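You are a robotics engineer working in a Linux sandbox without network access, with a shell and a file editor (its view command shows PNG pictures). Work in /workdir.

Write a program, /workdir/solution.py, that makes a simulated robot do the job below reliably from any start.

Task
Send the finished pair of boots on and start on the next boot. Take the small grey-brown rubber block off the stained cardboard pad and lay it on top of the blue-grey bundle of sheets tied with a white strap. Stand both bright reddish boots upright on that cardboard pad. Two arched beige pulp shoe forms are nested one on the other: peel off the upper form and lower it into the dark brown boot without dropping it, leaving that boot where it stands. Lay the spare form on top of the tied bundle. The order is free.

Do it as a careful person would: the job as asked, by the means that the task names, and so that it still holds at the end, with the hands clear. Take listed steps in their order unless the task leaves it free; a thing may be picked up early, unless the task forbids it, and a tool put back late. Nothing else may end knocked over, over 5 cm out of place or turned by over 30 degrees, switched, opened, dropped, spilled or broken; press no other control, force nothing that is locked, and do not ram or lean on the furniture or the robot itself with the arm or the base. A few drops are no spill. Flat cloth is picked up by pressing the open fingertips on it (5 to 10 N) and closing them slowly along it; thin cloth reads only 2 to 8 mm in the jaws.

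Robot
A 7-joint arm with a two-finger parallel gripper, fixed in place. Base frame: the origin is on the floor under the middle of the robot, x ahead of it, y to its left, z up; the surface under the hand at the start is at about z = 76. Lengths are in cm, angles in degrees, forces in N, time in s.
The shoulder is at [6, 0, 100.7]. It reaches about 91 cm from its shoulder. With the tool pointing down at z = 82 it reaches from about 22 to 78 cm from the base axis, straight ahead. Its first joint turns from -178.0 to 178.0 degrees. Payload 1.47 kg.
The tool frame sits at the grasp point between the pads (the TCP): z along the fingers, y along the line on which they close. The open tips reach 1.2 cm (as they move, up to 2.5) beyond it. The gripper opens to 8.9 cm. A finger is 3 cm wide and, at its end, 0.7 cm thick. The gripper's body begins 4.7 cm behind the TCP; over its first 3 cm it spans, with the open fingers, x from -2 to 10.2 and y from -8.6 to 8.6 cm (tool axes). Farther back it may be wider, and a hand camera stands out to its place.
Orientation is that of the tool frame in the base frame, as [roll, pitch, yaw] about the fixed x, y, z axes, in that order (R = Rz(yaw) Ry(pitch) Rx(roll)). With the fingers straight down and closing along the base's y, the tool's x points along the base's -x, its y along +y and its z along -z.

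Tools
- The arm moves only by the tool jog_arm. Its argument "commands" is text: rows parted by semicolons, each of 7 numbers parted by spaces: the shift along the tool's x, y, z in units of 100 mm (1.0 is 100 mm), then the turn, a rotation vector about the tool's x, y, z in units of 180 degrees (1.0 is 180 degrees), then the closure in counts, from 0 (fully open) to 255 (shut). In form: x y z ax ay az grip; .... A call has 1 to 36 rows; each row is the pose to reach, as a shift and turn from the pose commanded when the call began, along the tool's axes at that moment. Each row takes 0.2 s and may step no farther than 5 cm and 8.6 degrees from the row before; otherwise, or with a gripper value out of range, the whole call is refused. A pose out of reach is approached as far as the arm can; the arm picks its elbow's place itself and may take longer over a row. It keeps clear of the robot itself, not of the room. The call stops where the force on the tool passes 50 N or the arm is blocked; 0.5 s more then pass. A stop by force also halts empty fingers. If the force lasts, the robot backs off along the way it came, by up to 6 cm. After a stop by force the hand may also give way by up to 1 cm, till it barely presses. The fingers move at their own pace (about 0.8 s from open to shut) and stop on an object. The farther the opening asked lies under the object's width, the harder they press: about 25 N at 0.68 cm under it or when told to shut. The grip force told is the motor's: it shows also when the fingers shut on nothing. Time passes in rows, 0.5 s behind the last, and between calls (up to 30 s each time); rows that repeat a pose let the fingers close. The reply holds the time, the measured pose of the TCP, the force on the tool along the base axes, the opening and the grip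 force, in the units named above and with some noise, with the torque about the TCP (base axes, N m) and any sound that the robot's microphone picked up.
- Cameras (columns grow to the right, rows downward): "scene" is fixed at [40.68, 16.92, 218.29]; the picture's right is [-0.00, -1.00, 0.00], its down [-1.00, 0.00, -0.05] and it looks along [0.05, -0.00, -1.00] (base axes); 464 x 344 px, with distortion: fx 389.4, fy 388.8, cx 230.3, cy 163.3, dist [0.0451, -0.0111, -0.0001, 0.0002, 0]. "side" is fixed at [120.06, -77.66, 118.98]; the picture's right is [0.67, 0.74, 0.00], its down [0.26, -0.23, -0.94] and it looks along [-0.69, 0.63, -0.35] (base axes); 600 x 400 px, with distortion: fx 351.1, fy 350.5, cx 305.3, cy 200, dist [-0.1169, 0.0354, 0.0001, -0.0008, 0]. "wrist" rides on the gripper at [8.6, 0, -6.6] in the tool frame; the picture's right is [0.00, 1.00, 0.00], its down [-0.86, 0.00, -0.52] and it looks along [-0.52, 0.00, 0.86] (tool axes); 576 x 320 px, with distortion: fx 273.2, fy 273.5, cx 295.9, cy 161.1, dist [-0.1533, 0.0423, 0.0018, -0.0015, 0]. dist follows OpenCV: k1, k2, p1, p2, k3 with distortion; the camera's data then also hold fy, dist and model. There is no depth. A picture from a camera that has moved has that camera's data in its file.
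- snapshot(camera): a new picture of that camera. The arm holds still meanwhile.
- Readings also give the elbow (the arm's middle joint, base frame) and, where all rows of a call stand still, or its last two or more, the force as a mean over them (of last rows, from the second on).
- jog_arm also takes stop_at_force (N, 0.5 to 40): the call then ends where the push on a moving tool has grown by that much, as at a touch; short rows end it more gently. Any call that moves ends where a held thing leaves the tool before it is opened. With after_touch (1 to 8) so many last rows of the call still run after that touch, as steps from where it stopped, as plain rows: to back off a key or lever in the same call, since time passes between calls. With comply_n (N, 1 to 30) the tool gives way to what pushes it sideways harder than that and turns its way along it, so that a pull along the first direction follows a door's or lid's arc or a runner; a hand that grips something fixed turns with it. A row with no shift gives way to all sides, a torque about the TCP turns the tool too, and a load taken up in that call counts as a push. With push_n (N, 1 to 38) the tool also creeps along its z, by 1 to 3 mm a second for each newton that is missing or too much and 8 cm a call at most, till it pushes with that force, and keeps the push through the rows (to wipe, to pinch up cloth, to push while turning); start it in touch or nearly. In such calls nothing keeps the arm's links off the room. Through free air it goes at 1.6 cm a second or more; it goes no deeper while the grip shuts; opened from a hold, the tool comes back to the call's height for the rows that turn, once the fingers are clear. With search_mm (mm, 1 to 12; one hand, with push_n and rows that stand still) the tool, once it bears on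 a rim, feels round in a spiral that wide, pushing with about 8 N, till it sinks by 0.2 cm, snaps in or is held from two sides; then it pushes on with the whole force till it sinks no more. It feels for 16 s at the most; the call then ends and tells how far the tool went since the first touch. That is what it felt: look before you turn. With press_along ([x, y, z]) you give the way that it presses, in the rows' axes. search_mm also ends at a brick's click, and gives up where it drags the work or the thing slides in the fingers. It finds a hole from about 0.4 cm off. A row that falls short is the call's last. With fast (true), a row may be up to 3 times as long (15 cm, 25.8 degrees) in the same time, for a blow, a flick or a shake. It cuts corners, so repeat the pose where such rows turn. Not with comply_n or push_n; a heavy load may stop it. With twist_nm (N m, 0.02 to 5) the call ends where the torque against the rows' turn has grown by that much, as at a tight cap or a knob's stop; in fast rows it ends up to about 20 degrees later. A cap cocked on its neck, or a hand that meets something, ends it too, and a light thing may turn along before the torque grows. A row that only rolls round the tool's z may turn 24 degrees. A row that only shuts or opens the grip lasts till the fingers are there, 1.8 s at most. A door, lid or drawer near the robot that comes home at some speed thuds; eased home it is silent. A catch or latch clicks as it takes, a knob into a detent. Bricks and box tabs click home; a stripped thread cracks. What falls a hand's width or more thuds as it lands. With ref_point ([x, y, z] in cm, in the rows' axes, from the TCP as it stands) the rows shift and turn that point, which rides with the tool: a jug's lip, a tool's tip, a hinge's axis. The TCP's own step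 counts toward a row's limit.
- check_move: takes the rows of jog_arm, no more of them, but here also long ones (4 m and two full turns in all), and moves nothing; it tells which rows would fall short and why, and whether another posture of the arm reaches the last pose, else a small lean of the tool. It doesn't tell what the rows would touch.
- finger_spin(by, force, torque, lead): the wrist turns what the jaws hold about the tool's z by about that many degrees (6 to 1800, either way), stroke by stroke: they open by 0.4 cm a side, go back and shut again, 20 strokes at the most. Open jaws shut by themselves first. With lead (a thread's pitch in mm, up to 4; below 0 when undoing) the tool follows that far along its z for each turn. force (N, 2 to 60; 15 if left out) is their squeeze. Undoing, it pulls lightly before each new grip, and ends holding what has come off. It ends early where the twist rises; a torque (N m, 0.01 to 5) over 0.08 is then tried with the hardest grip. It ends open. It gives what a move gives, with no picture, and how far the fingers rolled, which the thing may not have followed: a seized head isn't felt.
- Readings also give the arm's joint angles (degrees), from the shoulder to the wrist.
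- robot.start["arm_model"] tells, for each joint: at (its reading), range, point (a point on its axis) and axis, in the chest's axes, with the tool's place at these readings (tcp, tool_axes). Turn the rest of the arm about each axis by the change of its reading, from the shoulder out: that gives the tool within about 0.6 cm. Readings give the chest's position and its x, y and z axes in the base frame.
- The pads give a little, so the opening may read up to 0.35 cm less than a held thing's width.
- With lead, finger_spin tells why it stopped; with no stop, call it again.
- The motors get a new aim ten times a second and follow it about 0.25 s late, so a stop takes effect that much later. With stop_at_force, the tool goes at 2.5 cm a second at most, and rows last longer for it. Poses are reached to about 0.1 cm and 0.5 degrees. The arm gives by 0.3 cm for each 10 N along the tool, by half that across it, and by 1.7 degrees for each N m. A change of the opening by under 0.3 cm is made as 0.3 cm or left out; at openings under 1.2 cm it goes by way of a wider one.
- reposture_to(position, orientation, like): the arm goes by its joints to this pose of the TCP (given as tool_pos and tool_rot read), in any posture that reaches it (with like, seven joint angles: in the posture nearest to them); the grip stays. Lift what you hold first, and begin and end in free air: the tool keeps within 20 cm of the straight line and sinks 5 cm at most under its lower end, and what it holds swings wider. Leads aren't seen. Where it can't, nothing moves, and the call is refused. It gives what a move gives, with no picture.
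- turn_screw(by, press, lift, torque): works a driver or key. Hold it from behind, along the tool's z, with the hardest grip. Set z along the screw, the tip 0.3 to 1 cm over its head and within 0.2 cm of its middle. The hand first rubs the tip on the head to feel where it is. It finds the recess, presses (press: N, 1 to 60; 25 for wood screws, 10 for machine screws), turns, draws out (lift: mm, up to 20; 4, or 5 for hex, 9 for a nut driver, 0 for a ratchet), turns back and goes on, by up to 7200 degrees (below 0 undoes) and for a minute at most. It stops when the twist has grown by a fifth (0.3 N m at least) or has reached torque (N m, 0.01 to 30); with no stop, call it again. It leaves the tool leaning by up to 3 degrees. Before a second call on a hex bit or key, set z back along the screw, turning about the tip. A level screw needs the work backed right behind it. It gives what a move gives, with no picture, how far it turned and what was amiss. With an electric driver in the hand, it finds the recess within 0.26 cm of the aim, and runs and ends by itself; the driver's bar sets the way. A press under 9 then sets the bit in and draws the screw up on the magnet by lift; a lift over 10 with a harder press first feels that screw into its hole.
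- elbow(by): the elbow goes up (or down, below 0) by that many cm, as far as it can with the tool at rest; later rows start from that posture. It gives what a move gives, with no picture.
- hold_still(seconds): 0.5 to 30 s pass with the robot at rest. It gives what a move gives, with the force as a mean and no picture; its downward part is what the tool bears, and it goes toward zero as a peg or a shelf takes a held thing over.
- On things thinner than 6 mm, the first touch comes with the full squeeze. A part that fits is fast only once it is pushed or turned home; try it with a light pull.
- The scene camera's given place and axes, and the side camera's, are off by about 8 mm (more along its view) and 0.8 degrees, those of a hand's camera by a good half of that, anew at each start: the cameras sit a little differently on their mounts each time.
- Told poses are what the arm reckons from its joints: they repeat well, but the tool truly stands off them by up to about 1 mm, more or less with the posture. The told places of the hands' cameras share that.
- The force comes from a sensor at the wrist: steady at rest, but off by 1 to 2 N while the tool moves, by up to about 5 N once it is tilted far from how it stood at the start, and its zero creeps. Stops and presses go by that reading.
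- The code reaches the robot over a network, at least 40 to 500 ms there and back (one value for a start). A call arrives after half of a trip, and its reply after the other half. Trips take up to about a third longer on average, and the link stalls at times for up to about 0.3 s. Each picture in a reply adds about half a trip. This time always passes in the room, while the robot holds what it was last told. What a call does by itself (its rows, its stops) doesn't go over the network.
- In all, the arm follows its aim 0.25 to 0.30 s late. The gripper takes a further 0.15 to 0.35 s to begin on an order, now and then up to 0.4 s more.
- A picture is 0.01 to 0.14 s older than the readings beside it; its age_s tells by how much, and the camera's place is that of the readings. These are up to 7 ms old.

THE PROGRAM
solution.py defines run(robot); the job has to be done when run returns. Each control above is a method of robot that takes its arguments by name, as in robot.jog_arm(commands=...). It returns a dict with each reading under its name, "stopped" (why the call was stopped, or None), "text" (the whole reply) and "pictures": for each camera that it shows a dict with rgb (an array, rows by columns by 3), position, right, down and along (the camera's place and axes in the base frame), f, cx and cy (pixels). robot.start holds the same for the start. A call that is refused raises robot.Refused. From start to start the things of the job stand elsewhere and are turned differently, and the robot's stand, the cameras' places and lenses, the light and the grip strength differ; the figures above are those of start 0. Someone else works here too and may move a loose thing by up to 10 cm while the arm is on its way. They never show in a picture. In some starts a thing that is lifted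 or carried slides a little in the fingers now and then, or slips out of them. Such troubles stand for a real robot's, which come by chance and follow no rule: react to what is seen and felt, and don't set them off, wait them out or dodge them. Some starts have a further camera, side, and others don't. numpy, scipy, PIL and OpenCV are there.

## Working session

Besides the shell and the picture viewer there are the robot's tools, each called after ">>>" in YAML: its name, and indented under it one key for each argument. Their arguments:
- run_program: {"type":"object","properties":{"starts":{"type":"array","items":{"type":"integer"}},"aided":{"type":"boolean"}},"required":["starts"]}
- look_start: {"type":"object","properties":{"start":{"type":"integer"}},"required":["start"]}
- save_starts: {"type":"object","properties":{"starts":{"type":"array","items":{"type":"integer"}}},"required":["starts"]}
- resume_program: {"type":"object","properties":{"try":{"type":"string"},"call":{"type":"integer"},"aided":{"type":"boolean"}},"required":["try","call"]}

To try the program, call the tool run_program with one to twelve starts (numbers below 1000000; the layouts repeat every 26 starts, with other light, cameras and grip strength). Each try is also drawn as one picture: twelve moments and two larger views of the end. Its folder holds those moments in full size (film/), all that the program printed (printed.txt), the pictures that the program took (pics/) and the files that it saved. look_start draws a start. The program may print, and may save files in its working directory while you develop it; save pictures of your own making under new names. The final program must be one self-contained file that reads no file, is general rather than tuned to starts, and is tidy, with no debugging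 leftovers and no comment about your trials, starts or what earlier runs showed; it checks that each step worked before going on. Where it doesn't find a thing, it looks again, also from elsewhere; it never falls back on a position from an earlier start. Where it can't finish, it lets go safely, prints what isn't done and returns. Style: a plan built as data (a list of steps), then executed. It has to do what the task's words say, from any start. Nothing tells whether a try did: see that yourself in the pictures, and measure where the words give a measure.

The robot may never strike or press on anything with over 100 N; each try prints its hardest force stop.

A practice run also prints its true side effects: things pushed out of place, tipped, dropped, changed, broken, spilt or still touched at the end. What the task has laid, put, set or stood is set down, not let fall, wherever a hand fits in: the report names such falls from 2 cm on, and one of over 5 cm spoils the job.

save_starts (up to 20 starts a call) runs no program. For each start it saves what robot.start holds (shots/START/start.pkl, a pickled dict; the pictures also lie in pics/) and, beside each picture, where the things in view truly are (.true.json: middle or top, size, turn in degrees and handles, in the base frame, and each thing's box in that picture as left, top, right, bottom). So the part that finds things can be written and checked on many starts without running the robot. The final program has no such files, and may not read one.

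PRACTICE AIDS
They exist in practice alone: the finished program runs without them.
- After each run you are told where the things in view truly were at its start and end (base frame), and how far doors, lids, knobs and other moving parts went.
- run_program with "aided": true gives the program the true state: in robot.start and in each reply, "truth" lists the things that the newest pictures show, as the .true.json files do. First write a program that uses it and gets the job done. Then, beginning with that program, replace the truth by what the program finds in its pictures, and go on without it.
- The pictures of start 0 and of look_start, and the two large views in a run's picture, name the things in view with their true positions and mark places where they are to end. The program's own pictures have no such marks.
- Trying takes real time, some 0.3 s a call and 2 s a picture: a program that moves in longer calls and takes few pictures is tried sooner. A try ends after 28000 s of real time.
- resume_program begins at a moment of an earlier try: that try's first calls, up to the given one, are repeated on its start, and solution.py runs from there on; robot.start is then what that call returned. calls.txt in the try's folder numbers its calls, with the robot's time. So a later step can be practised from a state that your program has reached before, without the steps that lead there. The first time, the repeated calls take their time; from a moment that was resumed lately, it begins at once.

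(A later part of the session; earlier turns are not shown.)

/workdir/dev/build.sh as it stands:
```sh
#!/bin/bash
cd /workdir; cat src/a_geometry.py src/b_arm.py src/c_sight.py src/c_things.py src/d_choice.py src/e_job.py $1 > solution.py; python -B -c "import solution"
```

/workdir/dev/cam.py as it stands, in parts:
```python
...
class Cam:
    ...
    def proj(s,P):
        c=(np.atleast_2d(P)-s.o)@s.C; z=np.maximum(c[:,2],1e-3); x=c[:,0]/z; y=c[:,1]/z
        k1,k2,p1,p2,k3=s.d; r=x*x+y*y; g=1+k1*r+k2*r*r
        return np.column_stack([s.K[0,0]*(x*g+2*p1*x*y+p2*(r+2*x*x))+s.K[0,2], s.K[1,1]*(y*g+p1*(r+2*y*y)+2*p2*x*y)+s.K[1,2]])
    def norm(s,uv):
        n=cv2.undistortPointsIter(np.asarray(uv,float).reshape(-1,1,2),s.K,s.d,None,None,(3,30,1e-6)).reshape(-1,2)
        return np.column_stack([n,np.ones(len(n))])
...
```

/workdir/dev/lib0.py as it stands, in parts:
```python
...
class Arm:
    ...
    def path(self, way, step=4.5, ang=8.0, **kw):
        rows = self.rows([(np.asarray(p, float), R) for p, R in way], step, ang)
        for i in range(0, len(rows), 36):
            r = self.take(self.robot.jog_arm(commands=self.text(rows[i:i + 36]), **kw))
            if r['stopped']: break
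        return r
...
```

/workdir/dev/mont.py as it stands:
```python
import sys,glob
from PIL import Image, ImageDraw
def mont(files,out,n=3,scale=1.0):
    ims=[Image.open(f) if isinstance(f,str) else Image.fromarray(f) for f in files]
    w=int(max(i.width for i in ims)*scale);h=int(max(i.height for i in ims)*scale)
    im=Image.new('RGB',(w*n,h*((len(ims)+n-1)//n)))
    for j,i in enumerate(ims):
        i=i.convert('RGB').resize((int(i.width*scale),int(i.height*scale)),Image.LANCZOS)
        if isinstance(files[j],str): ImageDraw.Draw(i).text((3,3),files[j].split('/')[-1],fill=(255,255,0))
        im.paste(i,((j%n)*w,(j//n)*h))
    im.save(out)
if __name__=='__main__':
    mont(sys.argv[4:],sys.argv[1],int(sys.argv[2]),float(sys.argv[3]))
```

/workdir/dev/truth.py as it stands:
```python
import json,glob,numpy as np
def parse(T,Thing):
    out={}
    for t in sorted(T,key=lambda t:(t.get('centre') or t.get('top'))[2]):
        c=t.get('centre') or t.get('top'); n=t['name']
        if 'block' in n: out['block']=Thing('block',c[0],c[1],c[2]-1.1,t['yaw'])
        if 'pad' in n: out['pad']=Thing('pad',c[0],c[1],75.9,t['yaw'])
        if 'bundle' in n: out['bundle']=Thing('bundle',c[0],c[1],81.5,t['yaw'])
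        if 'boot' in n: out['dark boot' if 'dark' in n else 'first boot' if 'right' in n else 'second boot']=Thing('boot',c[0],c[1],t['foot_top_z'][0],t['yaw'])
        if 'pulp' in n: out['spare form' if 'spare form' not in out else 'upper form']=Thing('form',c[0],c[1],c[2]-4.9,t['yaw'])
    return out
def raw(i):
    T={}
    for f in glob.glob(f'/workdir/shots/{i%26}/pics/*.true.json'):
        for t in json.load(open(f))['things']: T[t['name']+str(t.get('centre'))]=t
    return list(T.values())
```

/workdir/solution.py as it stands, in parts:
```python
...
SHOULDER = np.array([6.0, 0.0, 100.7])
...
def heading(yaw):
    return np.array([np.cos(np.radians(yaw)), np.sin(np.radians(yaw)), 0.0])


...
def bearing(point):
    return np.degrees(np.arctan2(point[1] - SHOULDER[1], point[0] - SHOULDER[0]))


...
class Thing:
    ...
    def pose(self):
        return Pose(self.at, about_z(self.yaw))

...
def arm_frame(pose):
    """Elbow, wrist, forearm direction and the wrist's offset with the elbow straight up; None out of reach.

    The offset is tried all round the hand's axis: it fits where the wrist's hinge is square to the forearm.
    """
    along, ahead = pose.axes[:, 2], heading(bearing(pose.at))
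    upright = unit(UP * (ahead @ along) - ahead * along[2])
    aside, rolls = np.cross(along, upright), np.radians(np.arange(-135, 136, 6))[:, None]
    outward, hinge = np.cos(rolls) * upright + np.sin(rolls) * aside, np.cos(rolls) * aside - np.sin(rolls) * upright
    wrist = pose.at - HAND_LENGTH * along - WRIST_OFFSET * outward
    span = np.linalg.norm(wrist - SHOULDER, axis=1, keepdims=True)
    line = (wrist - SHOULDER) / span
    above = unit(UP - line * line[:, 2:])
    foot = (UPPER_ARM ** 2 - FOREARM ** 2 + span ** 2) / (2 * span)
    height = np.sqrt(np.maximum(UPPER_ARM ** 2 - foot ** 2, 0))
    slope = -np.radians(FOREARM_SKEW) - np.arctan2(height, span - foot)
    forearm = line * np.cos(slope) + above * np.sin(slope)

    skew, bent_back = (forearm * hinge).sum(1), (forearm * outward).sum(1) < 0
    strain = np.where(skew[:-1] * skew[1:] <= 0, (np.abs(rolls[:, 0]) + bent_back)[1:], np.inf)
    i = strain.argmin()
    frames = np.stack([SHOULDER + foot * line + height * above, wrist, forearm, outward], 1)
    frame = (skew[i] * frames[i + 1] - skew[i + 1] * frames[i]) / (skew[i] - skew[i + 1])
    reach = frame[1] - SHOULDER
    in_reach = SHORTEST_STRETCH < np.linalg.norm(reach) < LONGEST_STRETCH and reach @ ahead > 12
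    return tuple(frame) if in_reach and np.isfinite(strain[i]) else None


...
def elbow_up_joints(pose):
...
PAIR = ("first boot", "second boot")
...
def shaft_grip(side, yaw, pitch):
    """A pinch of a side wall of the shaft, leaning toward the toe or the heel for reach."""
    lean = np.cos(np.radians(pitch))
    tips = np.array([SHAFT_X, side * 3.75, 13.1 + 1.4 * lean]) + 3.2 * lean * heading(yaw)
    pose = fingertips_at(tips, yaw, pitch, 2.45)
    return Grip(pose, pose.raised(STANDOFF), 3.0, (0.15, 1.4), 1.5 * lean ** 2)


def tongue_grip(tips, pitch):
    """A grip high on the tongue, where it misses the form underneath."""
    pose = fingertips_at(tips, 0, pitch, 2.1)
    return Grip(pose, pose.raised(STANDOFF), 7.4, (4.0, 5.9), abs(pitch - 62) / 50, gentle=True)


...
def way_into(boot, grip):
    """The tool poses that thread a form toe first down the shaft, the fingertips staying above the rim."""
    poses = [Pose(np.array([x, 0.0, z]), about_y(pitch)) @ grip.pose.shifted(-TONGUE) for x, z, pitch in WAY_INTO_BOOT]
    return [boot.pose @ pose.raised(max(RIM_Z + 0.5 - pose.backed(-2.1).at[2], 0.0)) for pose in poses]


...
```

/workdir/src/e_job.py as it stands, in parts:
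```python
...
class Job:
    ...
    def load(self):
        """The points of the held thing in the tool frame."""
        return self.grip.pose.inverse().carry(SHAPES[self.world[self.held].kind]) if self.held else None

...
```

```bash
cd /workdir; export OMP_NUM_THREADS=1 OPENBLAS_NUM_THREADS=1; cat > dev/q5.py <<'E'
import sys; sys.path[:0]=['dev','.']
src=open('solution.py').read().replace('return tuple(frame) if in_reach and np.isfinite(strain[i]) else None','return tuple(frame)'); exec(src)
import truth
def d(p):
    e,w,f,o=arm_frame(p); r=w-SHOULDER; q=elbow_up_joints(p)
    return '[sp%.0f r%.0f ah%.0f j2 %.0f j4 %.0f j7 %.0f]'%(np.linalg.norm(r),np.hypot(*r[:2]),r@heading(bearing(p.at)),q[1],q[3],q[6])
for i in (14,17,2,10,6,25,11):
    W=truth.parse(truth.raw(i),Thing)
    for pitch in (72,62,52,44):
        g=tongue_grip((-6,0,6.8),pitch); way=way_into(W['dark boot'],g)
        print(i,pitch,'pick',d(W['spare form'].pose@g.pose),'way',*[d(way[k]) for k in (0,1,4,10)])
for i in (21,14,25):
    W=truth.parse(truth.raw(i),Thing)
    for n in PAIR: print(i,n,*[d(W[n].pose@shaft_grip(s,0,p).pose) for p in (80,72,64) for s in(-1,1)])
E
python dev/q5.py
```

```text
14 72 pick [sp27 r26 ah26 j2 -13 j4 155 j7 -87] way [sp43 r25 ah25 j2 -28 j4 121 j7 -156] [sp27 r16 ah16 j2 -50 j4 154 j7 -128] [sp21 r16 ah16 j2 -45 j4 167 j7 -98] [sp28 r24 ah24 j2 -26 j4 153 j7 -146]
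14 62 pick [sp26 r25 ah25 j2 -13 j4 156 j7 -107] way [sp47 r29 ah29 j2 -20 j4 111 j7 -160] [sp31 r18 ah18 j2 -45 j4 146 j7 -140] [sp22 r17 ah17 j2 -44 j4 164 j7 -125] [sp32 r27 ah27 j2 -21 j4 144 j7 -155]
14 52 pick [sp26 r25 ah24 j2 -11 j4 157 j7 -125] way [sp51 r33 ah33 j2 -11 j4 100 j7 -162] [sp35 r21 ah20 j2 -39 j4 138 j7 -148] [sp26 r19 ah19 j2 -40 j4 157 j7 -140] [sp37 r31 ah31 j2 -14 j4 135 j7 -161]
14 44 pick [sp26 r26 ah24 j2 -8 j4 156 j7 -136] way [sp54 r37 ah37 j2 -4 j4 91 j7 -164] [sp39 r23 ah23 j2 -34 j4 130 j7 -153] [sp29 r22 ah22 j2 -35 j4 150 j7 -148] [sp40 r35 ah35 j2 -8 j4 127 j7 -163]
17 72 pick [sp31 r30 ah30 j2 -5 j4 147 j7 -94] way [sp41 r22 ah22 j2 -34 j4 126 j7 -180] [sp23 r12 ah12 j2 -60 j4 162 j7 -180] [sp13 r11 ah11 j2 -58 j4 181 j7 -180] [sp25 r21 ah21 j2 -33 j4 159 j7 -180]
17 62 pick [sp31 r30 ah29 j2 -5 j4 147 j7 -112] way [sp45 r26 ah26 j2 -26 j4 115 j7 -180] [sp28 r14 ah14 j2 -54 j4 152 j7 -180] [sp18 r13 ah13 j2 -55 j4 173 j7 -180] [sp30 r24 ah24 j2 -27 j4 149 j7 -180]
17 52 pick [sp31 r30 ah29 j2 -2 j4 147 j7 -127] way [sp49 r31 ah31 j2 -16 j4 105 j7 -180] [sp33 r17 ah17 j2 -47 j4 143 j7 -180] [sp22 r16 ah16 j2 -49 j4 164 j7 -180] [sp34 r29 ah29 j2 -19 j4 140 j7 -180]
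17 44 pick [sp31 r31 ah29 j2 1 j4 147 j7 -137] way [sp52 r35 ah35 j2 -9 j4 96 j7 -180] [sp37 r20 ah20 j2 -40 j4 135 j7 -180] [sp26 r18 ah18 j2 -43 j4 156 j7 -180] [sp38 r32 ah32 j2 -13 j4 131 j7 -180]
2 72 pick [sp27 r26 ah26 j2 -13 j4 155 j7 -87] way [sp46 r30 ah30 j2 -19 j4 113 j7 -137] [sp34 r23 ah22 j2 -34 j4 141 j7 -100] [sp28 r23 ah23 j2 -29 j4 153 j7 -77] [sp33 r29 ah29 j2 -15 j4 142 j7 -122]
2 62 pick [sp26 r25 ah25 j2 -13 j4 156 j7 -107] way [sp50 r34 ah34 j2 -12 j4 103 j7 -143] [sp37 r24 ah24 j2 -31 j4 135 j7 -114] [sp29 r24 ah24 j2 -28 j4 150 j7 -95] [sp36 r32 ah32 j2 -11 j4 135 j7 -135]
2 52 pick [sp26 r25 ah24 j2 -11 j4 157 j7 -125] way [sp54 r37 ah37 j2 -4 j4 92 j7 -147] [sp40 r26 ah26 j2 -27 j4 127 j7 -125] [sp32 r26 ah25 j2 -26 j4 145 j7 -112] [sp40 r36 ah36 j2 -6 j4 126 j7 -144]
2 44 pick [sp26 r26 ah24 j2 -8 j4 156 j7 -136] way [sp56 r41 ah41 j2 3 j4 83 j7 -149] [sp43 r28 ah28 j2 -23 j4 121 j7 -132] [sp34 r27 ah27 j2 -23 j4 140 j7 -123] [sp44 r39 ah39 j2 -1 j4 119 j7 -148]
10 72 pick [sp27 r26 ah26 j2 -13 j4 155 j7 -87] way [sp45 r29 ah28 j2 -22 j4 116 j7 -136] [sp33 r21 ah20 j2 -38 j4 143 j7 -99] [sp26 r21 ah21 j2 -33 j4 156 j7 -77] [sp31 r28 ah27 j2 -19 j4 146 j7 -120]
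10 62 pick [sp26 r25 ah25 j2 -13 j4 156 j7 -107] way [sp49 r32 ah32 j2 -15 j4 106 j7 -142] [sp36 r23 ah22 j2 -35 j4 137 j7 -112] [sp28 r22 ah22 j2 -32 j4 152 j7 -95] [sp35 r30 ah30 j2 -15 j4 138 j7 -133]
10 52 pick [sp26 r25 ah24 j2 -11 j4 157 j7 -125] way [sp52 r35 ah35 j2 -8 j4 96 j7 -146] [sp39 r25 ah24 j2 -31 j4 130 j7 -123] [sp31 r24 ah24 j2 -30 j4 148 j7 -111] [sp39 r34 ah34 j2 -10 j4 130 j7 -142]
10 44 pick [sp26 r26 ah24 j2 -8 j4 156 j7 -136] way [sp55 r39 ah39 j2 -1 j4 87 j7 -148] [sp42 r27 ah26 j2 -26 j4 123 j7 -130] [sp33 r26 ah25 j2 -27 j4 143 j7 -122] [sp42 r37 ah37 j2 -4 j4 123 j7 -147]
6 72 pick [sp39 r38 ah38 j2 9 j4 130 j7 -89] way [sp44 r28 ah28 j2 -24 j4 118 j7 -165] [sp28 r18 ah18 j2 -44 j4 153 j7 -142] [sp24 r20 ah19 j2 -36 j4 161 j7 -92] [sp30 r26 ah26 j2 -20 j4 149 j7 -158]
6 62 pick [sp38 r38 ah37 j2 9 j4 131 j7 -106] way [sp49 r32 ah32 j2 -15 j4 106 j7 -167] [sp32 r20 ah20 j2 -40 j4 145 j7 -153] [sp23 r19 ah19 j2 -37 j4 162 j7 -138] [sp34 r30 ah30 j2 -15 j4 140 j7 -164]
6 52 pick [sp38 r37 ah37 j2 10 j4 132 j7 -121] way [sp53 r36 ah36 j2 -6 j4 94 j7 -169] [sp36 r23 ah23 j2 -34 j4 135 j7 -159] [sp27 r22 ah22 j2 -34 j4 154 j7 -153] [sp39 r34 ah34 j2 -8 j4 129 j7 -167]
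6 44 pick [sp38 r38 ah36 j2 12 j4 132 j7 -131] way [sp56 r40 ah40 j2 2 j4 84 j7 -169] [sp40 r25 ah25 j2 -29 j4 127 j7 -163] [sp31 r24 ah24 j2 -30 j4 147 j7 -159] [sp43 r38 ah38 j2 -2 j4 121 j7 -169]
25 72 pick [sp40 r39 ah39 j2 10 j4 128 j7 -97] way [sp45 r24 ah23 j2 -29 j4 116 j7 66] [sp44 r32 ah27 j2 -15 j4 118 j7 50] [sp39 r34 ah29 j2 -9 j4 130 j7 38] [sp31 r25 ah24 j2 -27 j4 146 j7 54]
25 62 pick [sp40 r39 ah39 j2 11 j4 128 j7 -112] way [sp44 r22 ah22 j2 -32 j4 117 j7 73] [sp44 r30 ah26 j2 -20 j4 117 j7 53] [sp38 r31 ah28 j2 -16 j4 132 j7 43] [sp30 r23 ah23 j2 -32 j4 148 j7 64]
25 52 pick [sp40 r39 ah38 j2 13 j4 127 j7 -125] way [sp44 r21 ah21 j2 -34 j4 118 j7 81] [sp44 r27 ah25 j2 -24 j4 117 j7 58] [sp37 r28 ah26 j2 -22 j4 134 j7 48] [sp29 r22 ah22 j2 -35 j4 150 j7 75]
25 44 pick [sp40 r40 ah38 j2 16 j4 127 j7 -133] way [sp44 r21 ah21 j2 -35 j4 119 j7 88] [sp44 r25 ah24 j2 -27 j4 118 j7 62] [sp36 r26 ah25 j2 -27 j4 136 j7 54] [sp29 r21 ah21 j2 -37 j4 151 j7 85]
11 72 pick [sp40 r39 ah39 j2 10 j4 128 j7 -97] way [sp43 r24 ah23 j2 -31 j4 119 j7 95] [sp38 r25 ah20 j2 -29 j4 132 j7 68] [sp32 r27 ah22 j2 -23 j4 145 j7 54] [sp30 r24 ah23 j2 -29 j4 150 j7 80]
11 62 pick [sp40 r39 ah39 j2 11 j4 128 j7 -112] way [sp45 r24 ah24 j2 -29 j4 116 j7 103] [sp39 r24 ah21 j2 -31 j4 129 j7 75] [sp32 r25 ah22 j2 -28 j4 144 j7 62] [sp30 r24 ah24 j2 -29 j4 148 j7 92]
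11 52 pick [sp40 r39 ah38 j2 13 j4 127 j7 -125] way [sp46 r26 ah26 j2 -26 j4 112 j7 111] [sp41 r24 ah21 j2 -32 j4 126 j7 83] [sp33 r24 ah22 j2 -31 j4 143 j7 71] [sp32 r25 ah25 j2 -28 j4 145 j7 105]
11 44 pick [sp40 r40 ah38 j2 16 j4 127 j7 -133] way [sp47 r27 ah27 j2 -23 j4 110 j7 116] [sp42 r24 ah22 j2 -32 j4 123 j7 89] [sp33 r24 ah22 j2 -32 j4 142 j7 80] [sp33 r26 ah26 j2 -25 j4 143 j7 114]
21 first boot [sp27 r23 ah23 j2 -29 j4 155 j7 -20] [sp25 r21 ah21 j2 -32 j4 158 j7 -4] [sp23 r20 ah20 j2 -34 j4 162 j7 -25] [sp22 r18 ah18 j2 -38 j4 164 j7 -5] [sp20 r17 ah17 j2 -39 j4 168 j7 -32] [sp18 r15 ah15 j2 -44 j4 171 j7 -7]
21 second boot [sp24 r20 ah20 j2 -36 j4 160 j7 -10] [sp24 r20 ah20 j2 -36 j4 160 j7 7] [sp21 r17 ah17 j2 -42 j4 166 j7 -13] [sp21 r17 ah17 j2 -43 j4 167 j7 9] [sp18 r14 ah14 j2 -48 j4 173 j7 -16] [sp17 r14 ah14 j2 -49 j4 173 j7 11]
14 first boot [sp22 r17 ah17 j2 -43 j4 164 j7 -0] [sp23 r18 ah18 j2 -40 j4 162 j7 18] [sp19 r14 ah14 j2 -51 j4 171 j7 -0] [sp20 r15 ah15 j2 -47 j4 169 j7 22] [sp15 r11 ah11 j2 -59 j4 177 j7 -0] [sp17 r13 ah13 j2 -54 j4 175 j7 27]
14 second boot [sp22 r17 ah17 j2 -43 j4 164 j7 13] [sp24 r20 ah20 j2 -36 j4 160 j7 30] [sp19 r14 ah14 j2 -50 j4 170 j7 16] [sp21 r17 ah17 j2 -42 j4 166 j7 37] [sp16 r12 ah12 j2 -58 j4 177 j7 19] [sp19 r15 ah15 j2 -47 j4 171 j7 45]
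25 first boot [sp29 r25 ah25 j2 -23 j4 150 j7 -31] [sp27 r23 ah23 j2 -29 j4 155 j7 -17] [sp26 r23 ah23 j2 -27 j4 156 j7 -38] [sp23 r20 ah20 j2 -34 j4 162 j7 -21] [sp24 r21 ah21 j2 -30 j4 161 j7 -49] [sp20 r17 ah17 j2 -38 j4 168 j7 -27]
25 second boot [sp26 r21 ah21 j2 -32 j4 157 j7 -24] [sp24 r20 ah20 j2 -36 j4 160 j7 -7] [sp22 r19 ah19 j2 -37 j4 163 j7 -29] [sp21 r17 ah17 j2 -43 j4 167 j7 -9] [sp19 r16 ah16 j2 -42 j4 169 j7 -36] [sp17 r14 ah14 j2 -49 j4 174 j7 -11]
```

```bash
cd /workdir; ls runs/045_start1041/film; python dev/mont.py dev/m.png 2 1.3 $(ls runs/045_start1041/film/* | sed -n '1p;6p;7p;8p')
```

```text
00_0s.png
01_36s.png
02_61s.png
03_103s.png
04_132s.png
05_188s.png
06_237s.png
07_338s.png
08_424s.png
09_581s.png
10_682s.png
11_780s.png
```

View /workdir/dev/m.png

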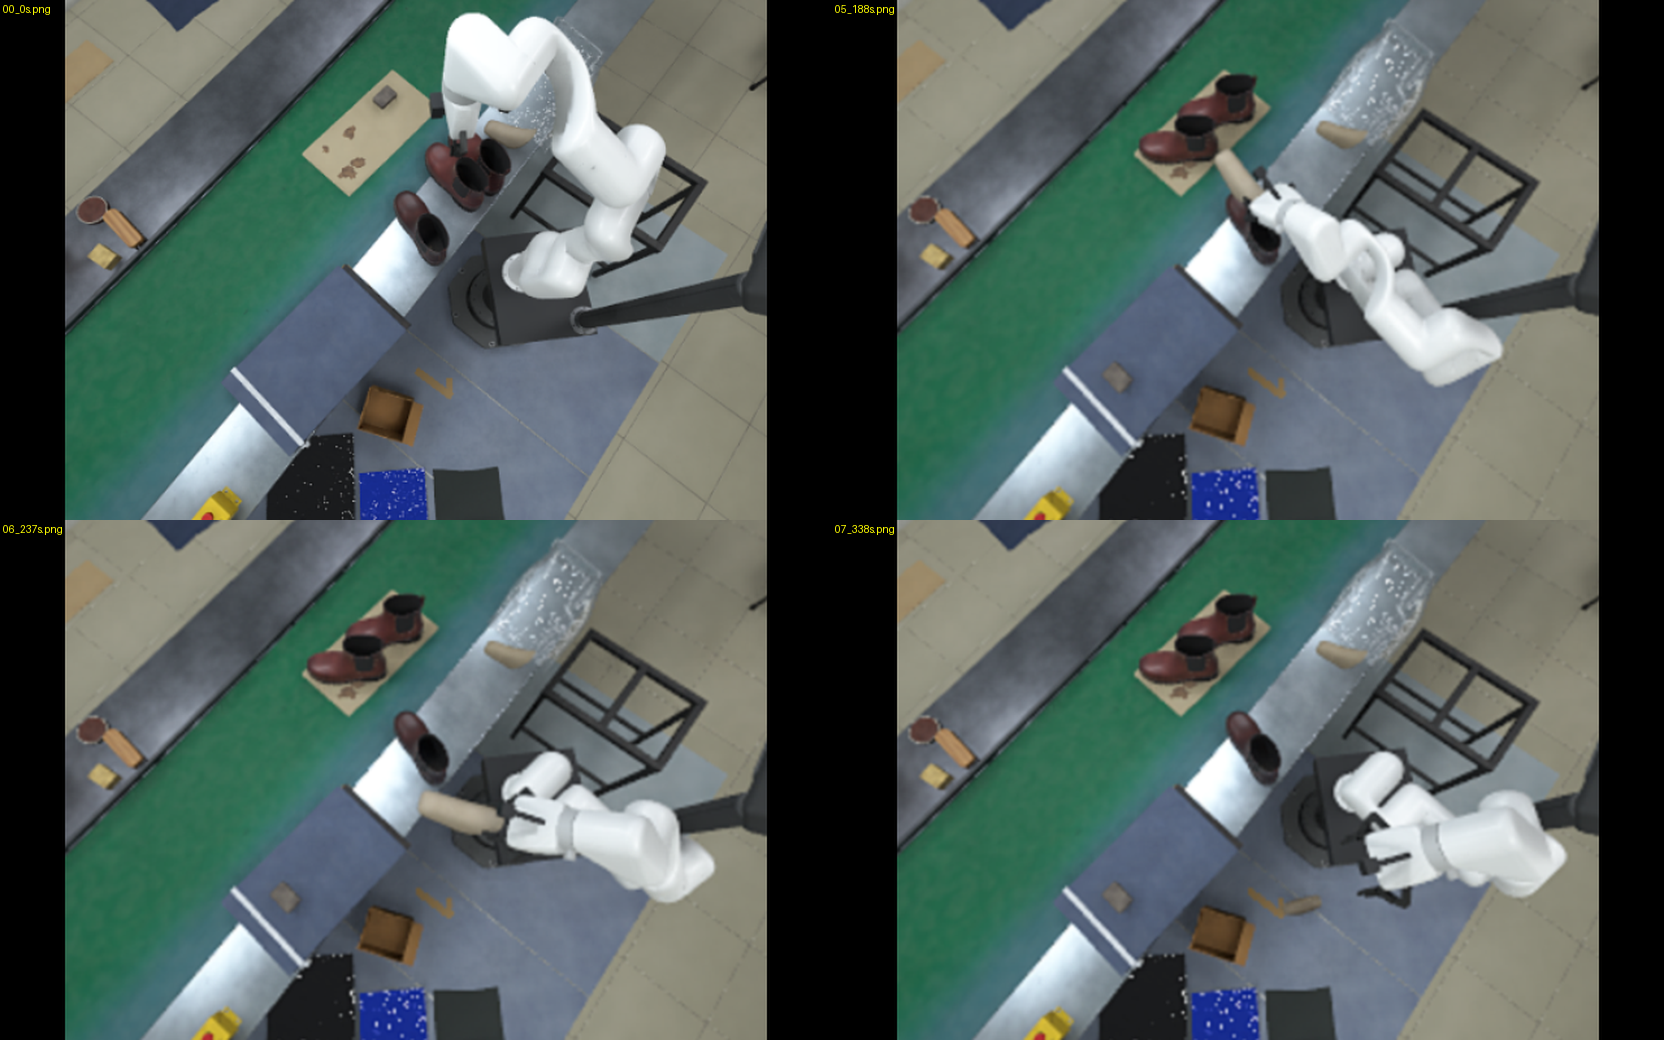

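```bash
cd /workdir; ls runs/045_start1041/pics | head -4; cat dev/cam.py | head -30; cat > dev/q6.py <<'E'
import sys,json,glob; sys.path[:0]=['dev']
from cam import *; from mont import mont
from PIL import Image
import pickle
ims=[]
for r in sorted(glob.glob('runs/045_*'))+sorted(glob.glob('runs/043_*'))[:3]:
    d=json.load(open(r+'/pics/000_scene.json')); d['rgb']=np.array(Image.open(r+'/pics/000_scene.png').convert('RGB')); c=Cam(d); im=d['rgb'].copy()
    for z in range(74,160,8): cv2.circle(im,tuple(int(v) for v in c.proj(np.array([-10,16.5,z]))[0]),2,(255,0,255),-1)
    cv2.circle(im,tuple(int(v) for v in c.proj(np.array([6,0,74.]))[0]),2,(0,255,0),-1); cv2.putText(im,r[-6:],(5,15),0,.5,(255,255,0))
    ims.append(im)
mont(ims,'dev/m.png',5,.7)
E
python dev/q6.py
```

```text
000_scene.json
000_scene.png
000_side.json
000_side.png
import numpy as np, cv2, pickle
from scipy.spatial.transform import Rotation as Rot
class Cam:
    def __init__(s,pic,corr=None):
        s.rgb=pic['rgb']; s.o=np.array(pic['position'],float)
        s.C=Rot.from_matrix(np.column_stack([pic['right'],pic['down'],pic['along']])).as_matrix()
        if corr is not None:
            s.o=s.o+s.C@corr[:3]; s.C=s.C@Rot.from_rotvec(np.radians(corr[3:6])).as_matrix()
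        s.K=np.array([[pic['f'],0,pic['cx']],[0,pic.get('fy',pic['f']),pic['cy']],[0,0,1]]); s.d=np.array(pic.get('dist',np.zeros(5)),float)
    def proj(s,P):
        c=(np.atleast_2d(P)-s.o)@s.C; z=np.maximum(c[:,2],1e-3); x=c[:,0]/z; y=c[:,1]/z
        k1,k2,p1,p2,k3=s.d; r=x*x+y*y; g=1+k1*r+k2*r*r
        return np.column_stack([s.K[0,0]*(x*g+2*p1*x*y+p2*(r+2*x*x))+s.K[0,2], s.K[1,1]*(y*g+p1*(r+2*y*y)+2*p2*x*y)+s.K[1,2]])
    def norm(s,uv):
        n=cv2.undistortPointsIter(np.asarray(uv,float).reshape(-1,1,2),s.K,s.d,None,None,(3,30,1e-6)).reshape(-1,2)
        return np.column_stack([n,np.ones(len(n))])
    def rays(s,uv):
        d=s.norm(uv)@s.C.T; return d/np.linalg.norm(d,axis=1)[:,None]
    def plane(s,uv,z):
        d=s.rays(uv); return s.o+d*((z-s.o[2])/d[:,2])[:,None]
```

View /workdir/dev/m.png

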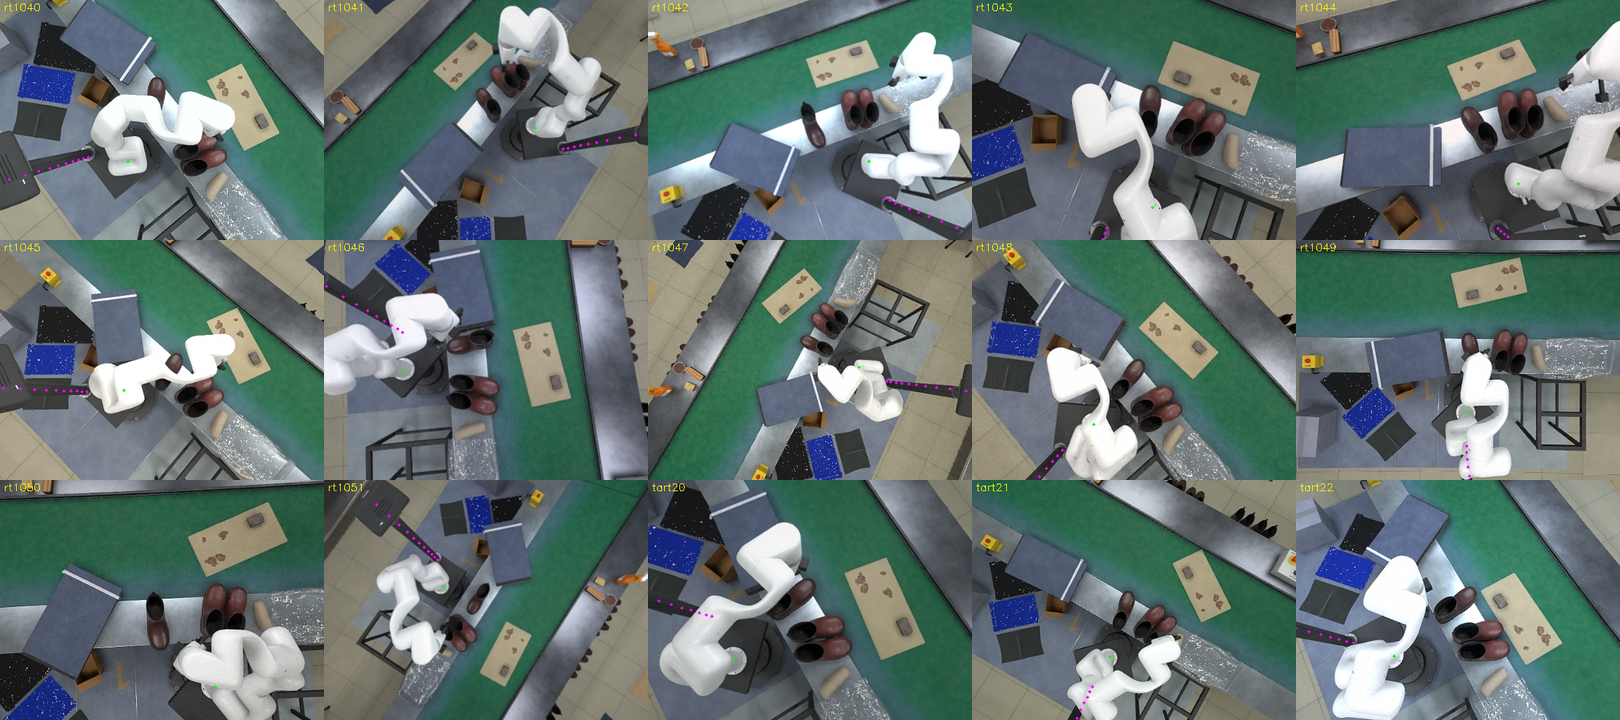

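```bash
cd /workdir && ls && ls src dev && wc -l src/* && cat dev/build.sh dev/fk.sh
```

```text
data
dev
pics
runs
shots
solution.py
src
start0
dev:
aided.sh
ba.py
ba_all.py
body.py
build.sh
c_aided.py
cam.py
ds.py
e1.py
e10.py
e11.py
e12.py
e13.py
e14.py
e14h.py
e2.py
e3.py
e4.py
e5.py
e6.py
e7.py
e8.py
e9.py
ev1.py
ev2.py
ev3.py
fake.py
fin.py
fk.sh
full.py
hull.py
ins.py
jumps.py
lg.sh
lib0.py
m.png
m_scene0.png
m_scene1.png
m_side.png
m_wrist0.png
m_wrist1.png
mk.sh
mont.py
par.sh
peel.py
q.py
q2.py
q3.py
q4.py
q5.py
q6.py
sh.py
shape.py
shape2.py
sub.py
sum2.py
t.py
t2.py
t3.py
t4.py
tab.py
tol.py
tr.py
truth.py
v1.py
z_rec.py

src:
a_geometry.py
b_arm.py
c_sight.py
c_things.py
d_choice.py
e_job.py
  363 src/a_geometry.py
   96 src/b_arm.py
  166 src/c_sight.py
  174 src/c_things.py
  185 src/d_choice.py
  311 src/e_job.py
 1295 total
#!/bin/bash
cd /workdir; cat src/a_geometry.py src/b_arm.py src/c_sight.py src/c_things.py src/d_choice.py src/e_job.py $1 > solution.py; python -B -c "import solution"
#!/bin/bash
cd /workdir; export OMP_NUM_THREADS=1 OPENBLAS_NUM_THREADS=1
python dev/fake.py $1 $2 $(seq 0 12) > /tmp/a 2>&1 & python dev/fake.py $1 $2 $(seq 13 25) > /tmp/b 2>&1; wait; cat /tmp/a /tmp/b | sed 's/travel<//g'
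```

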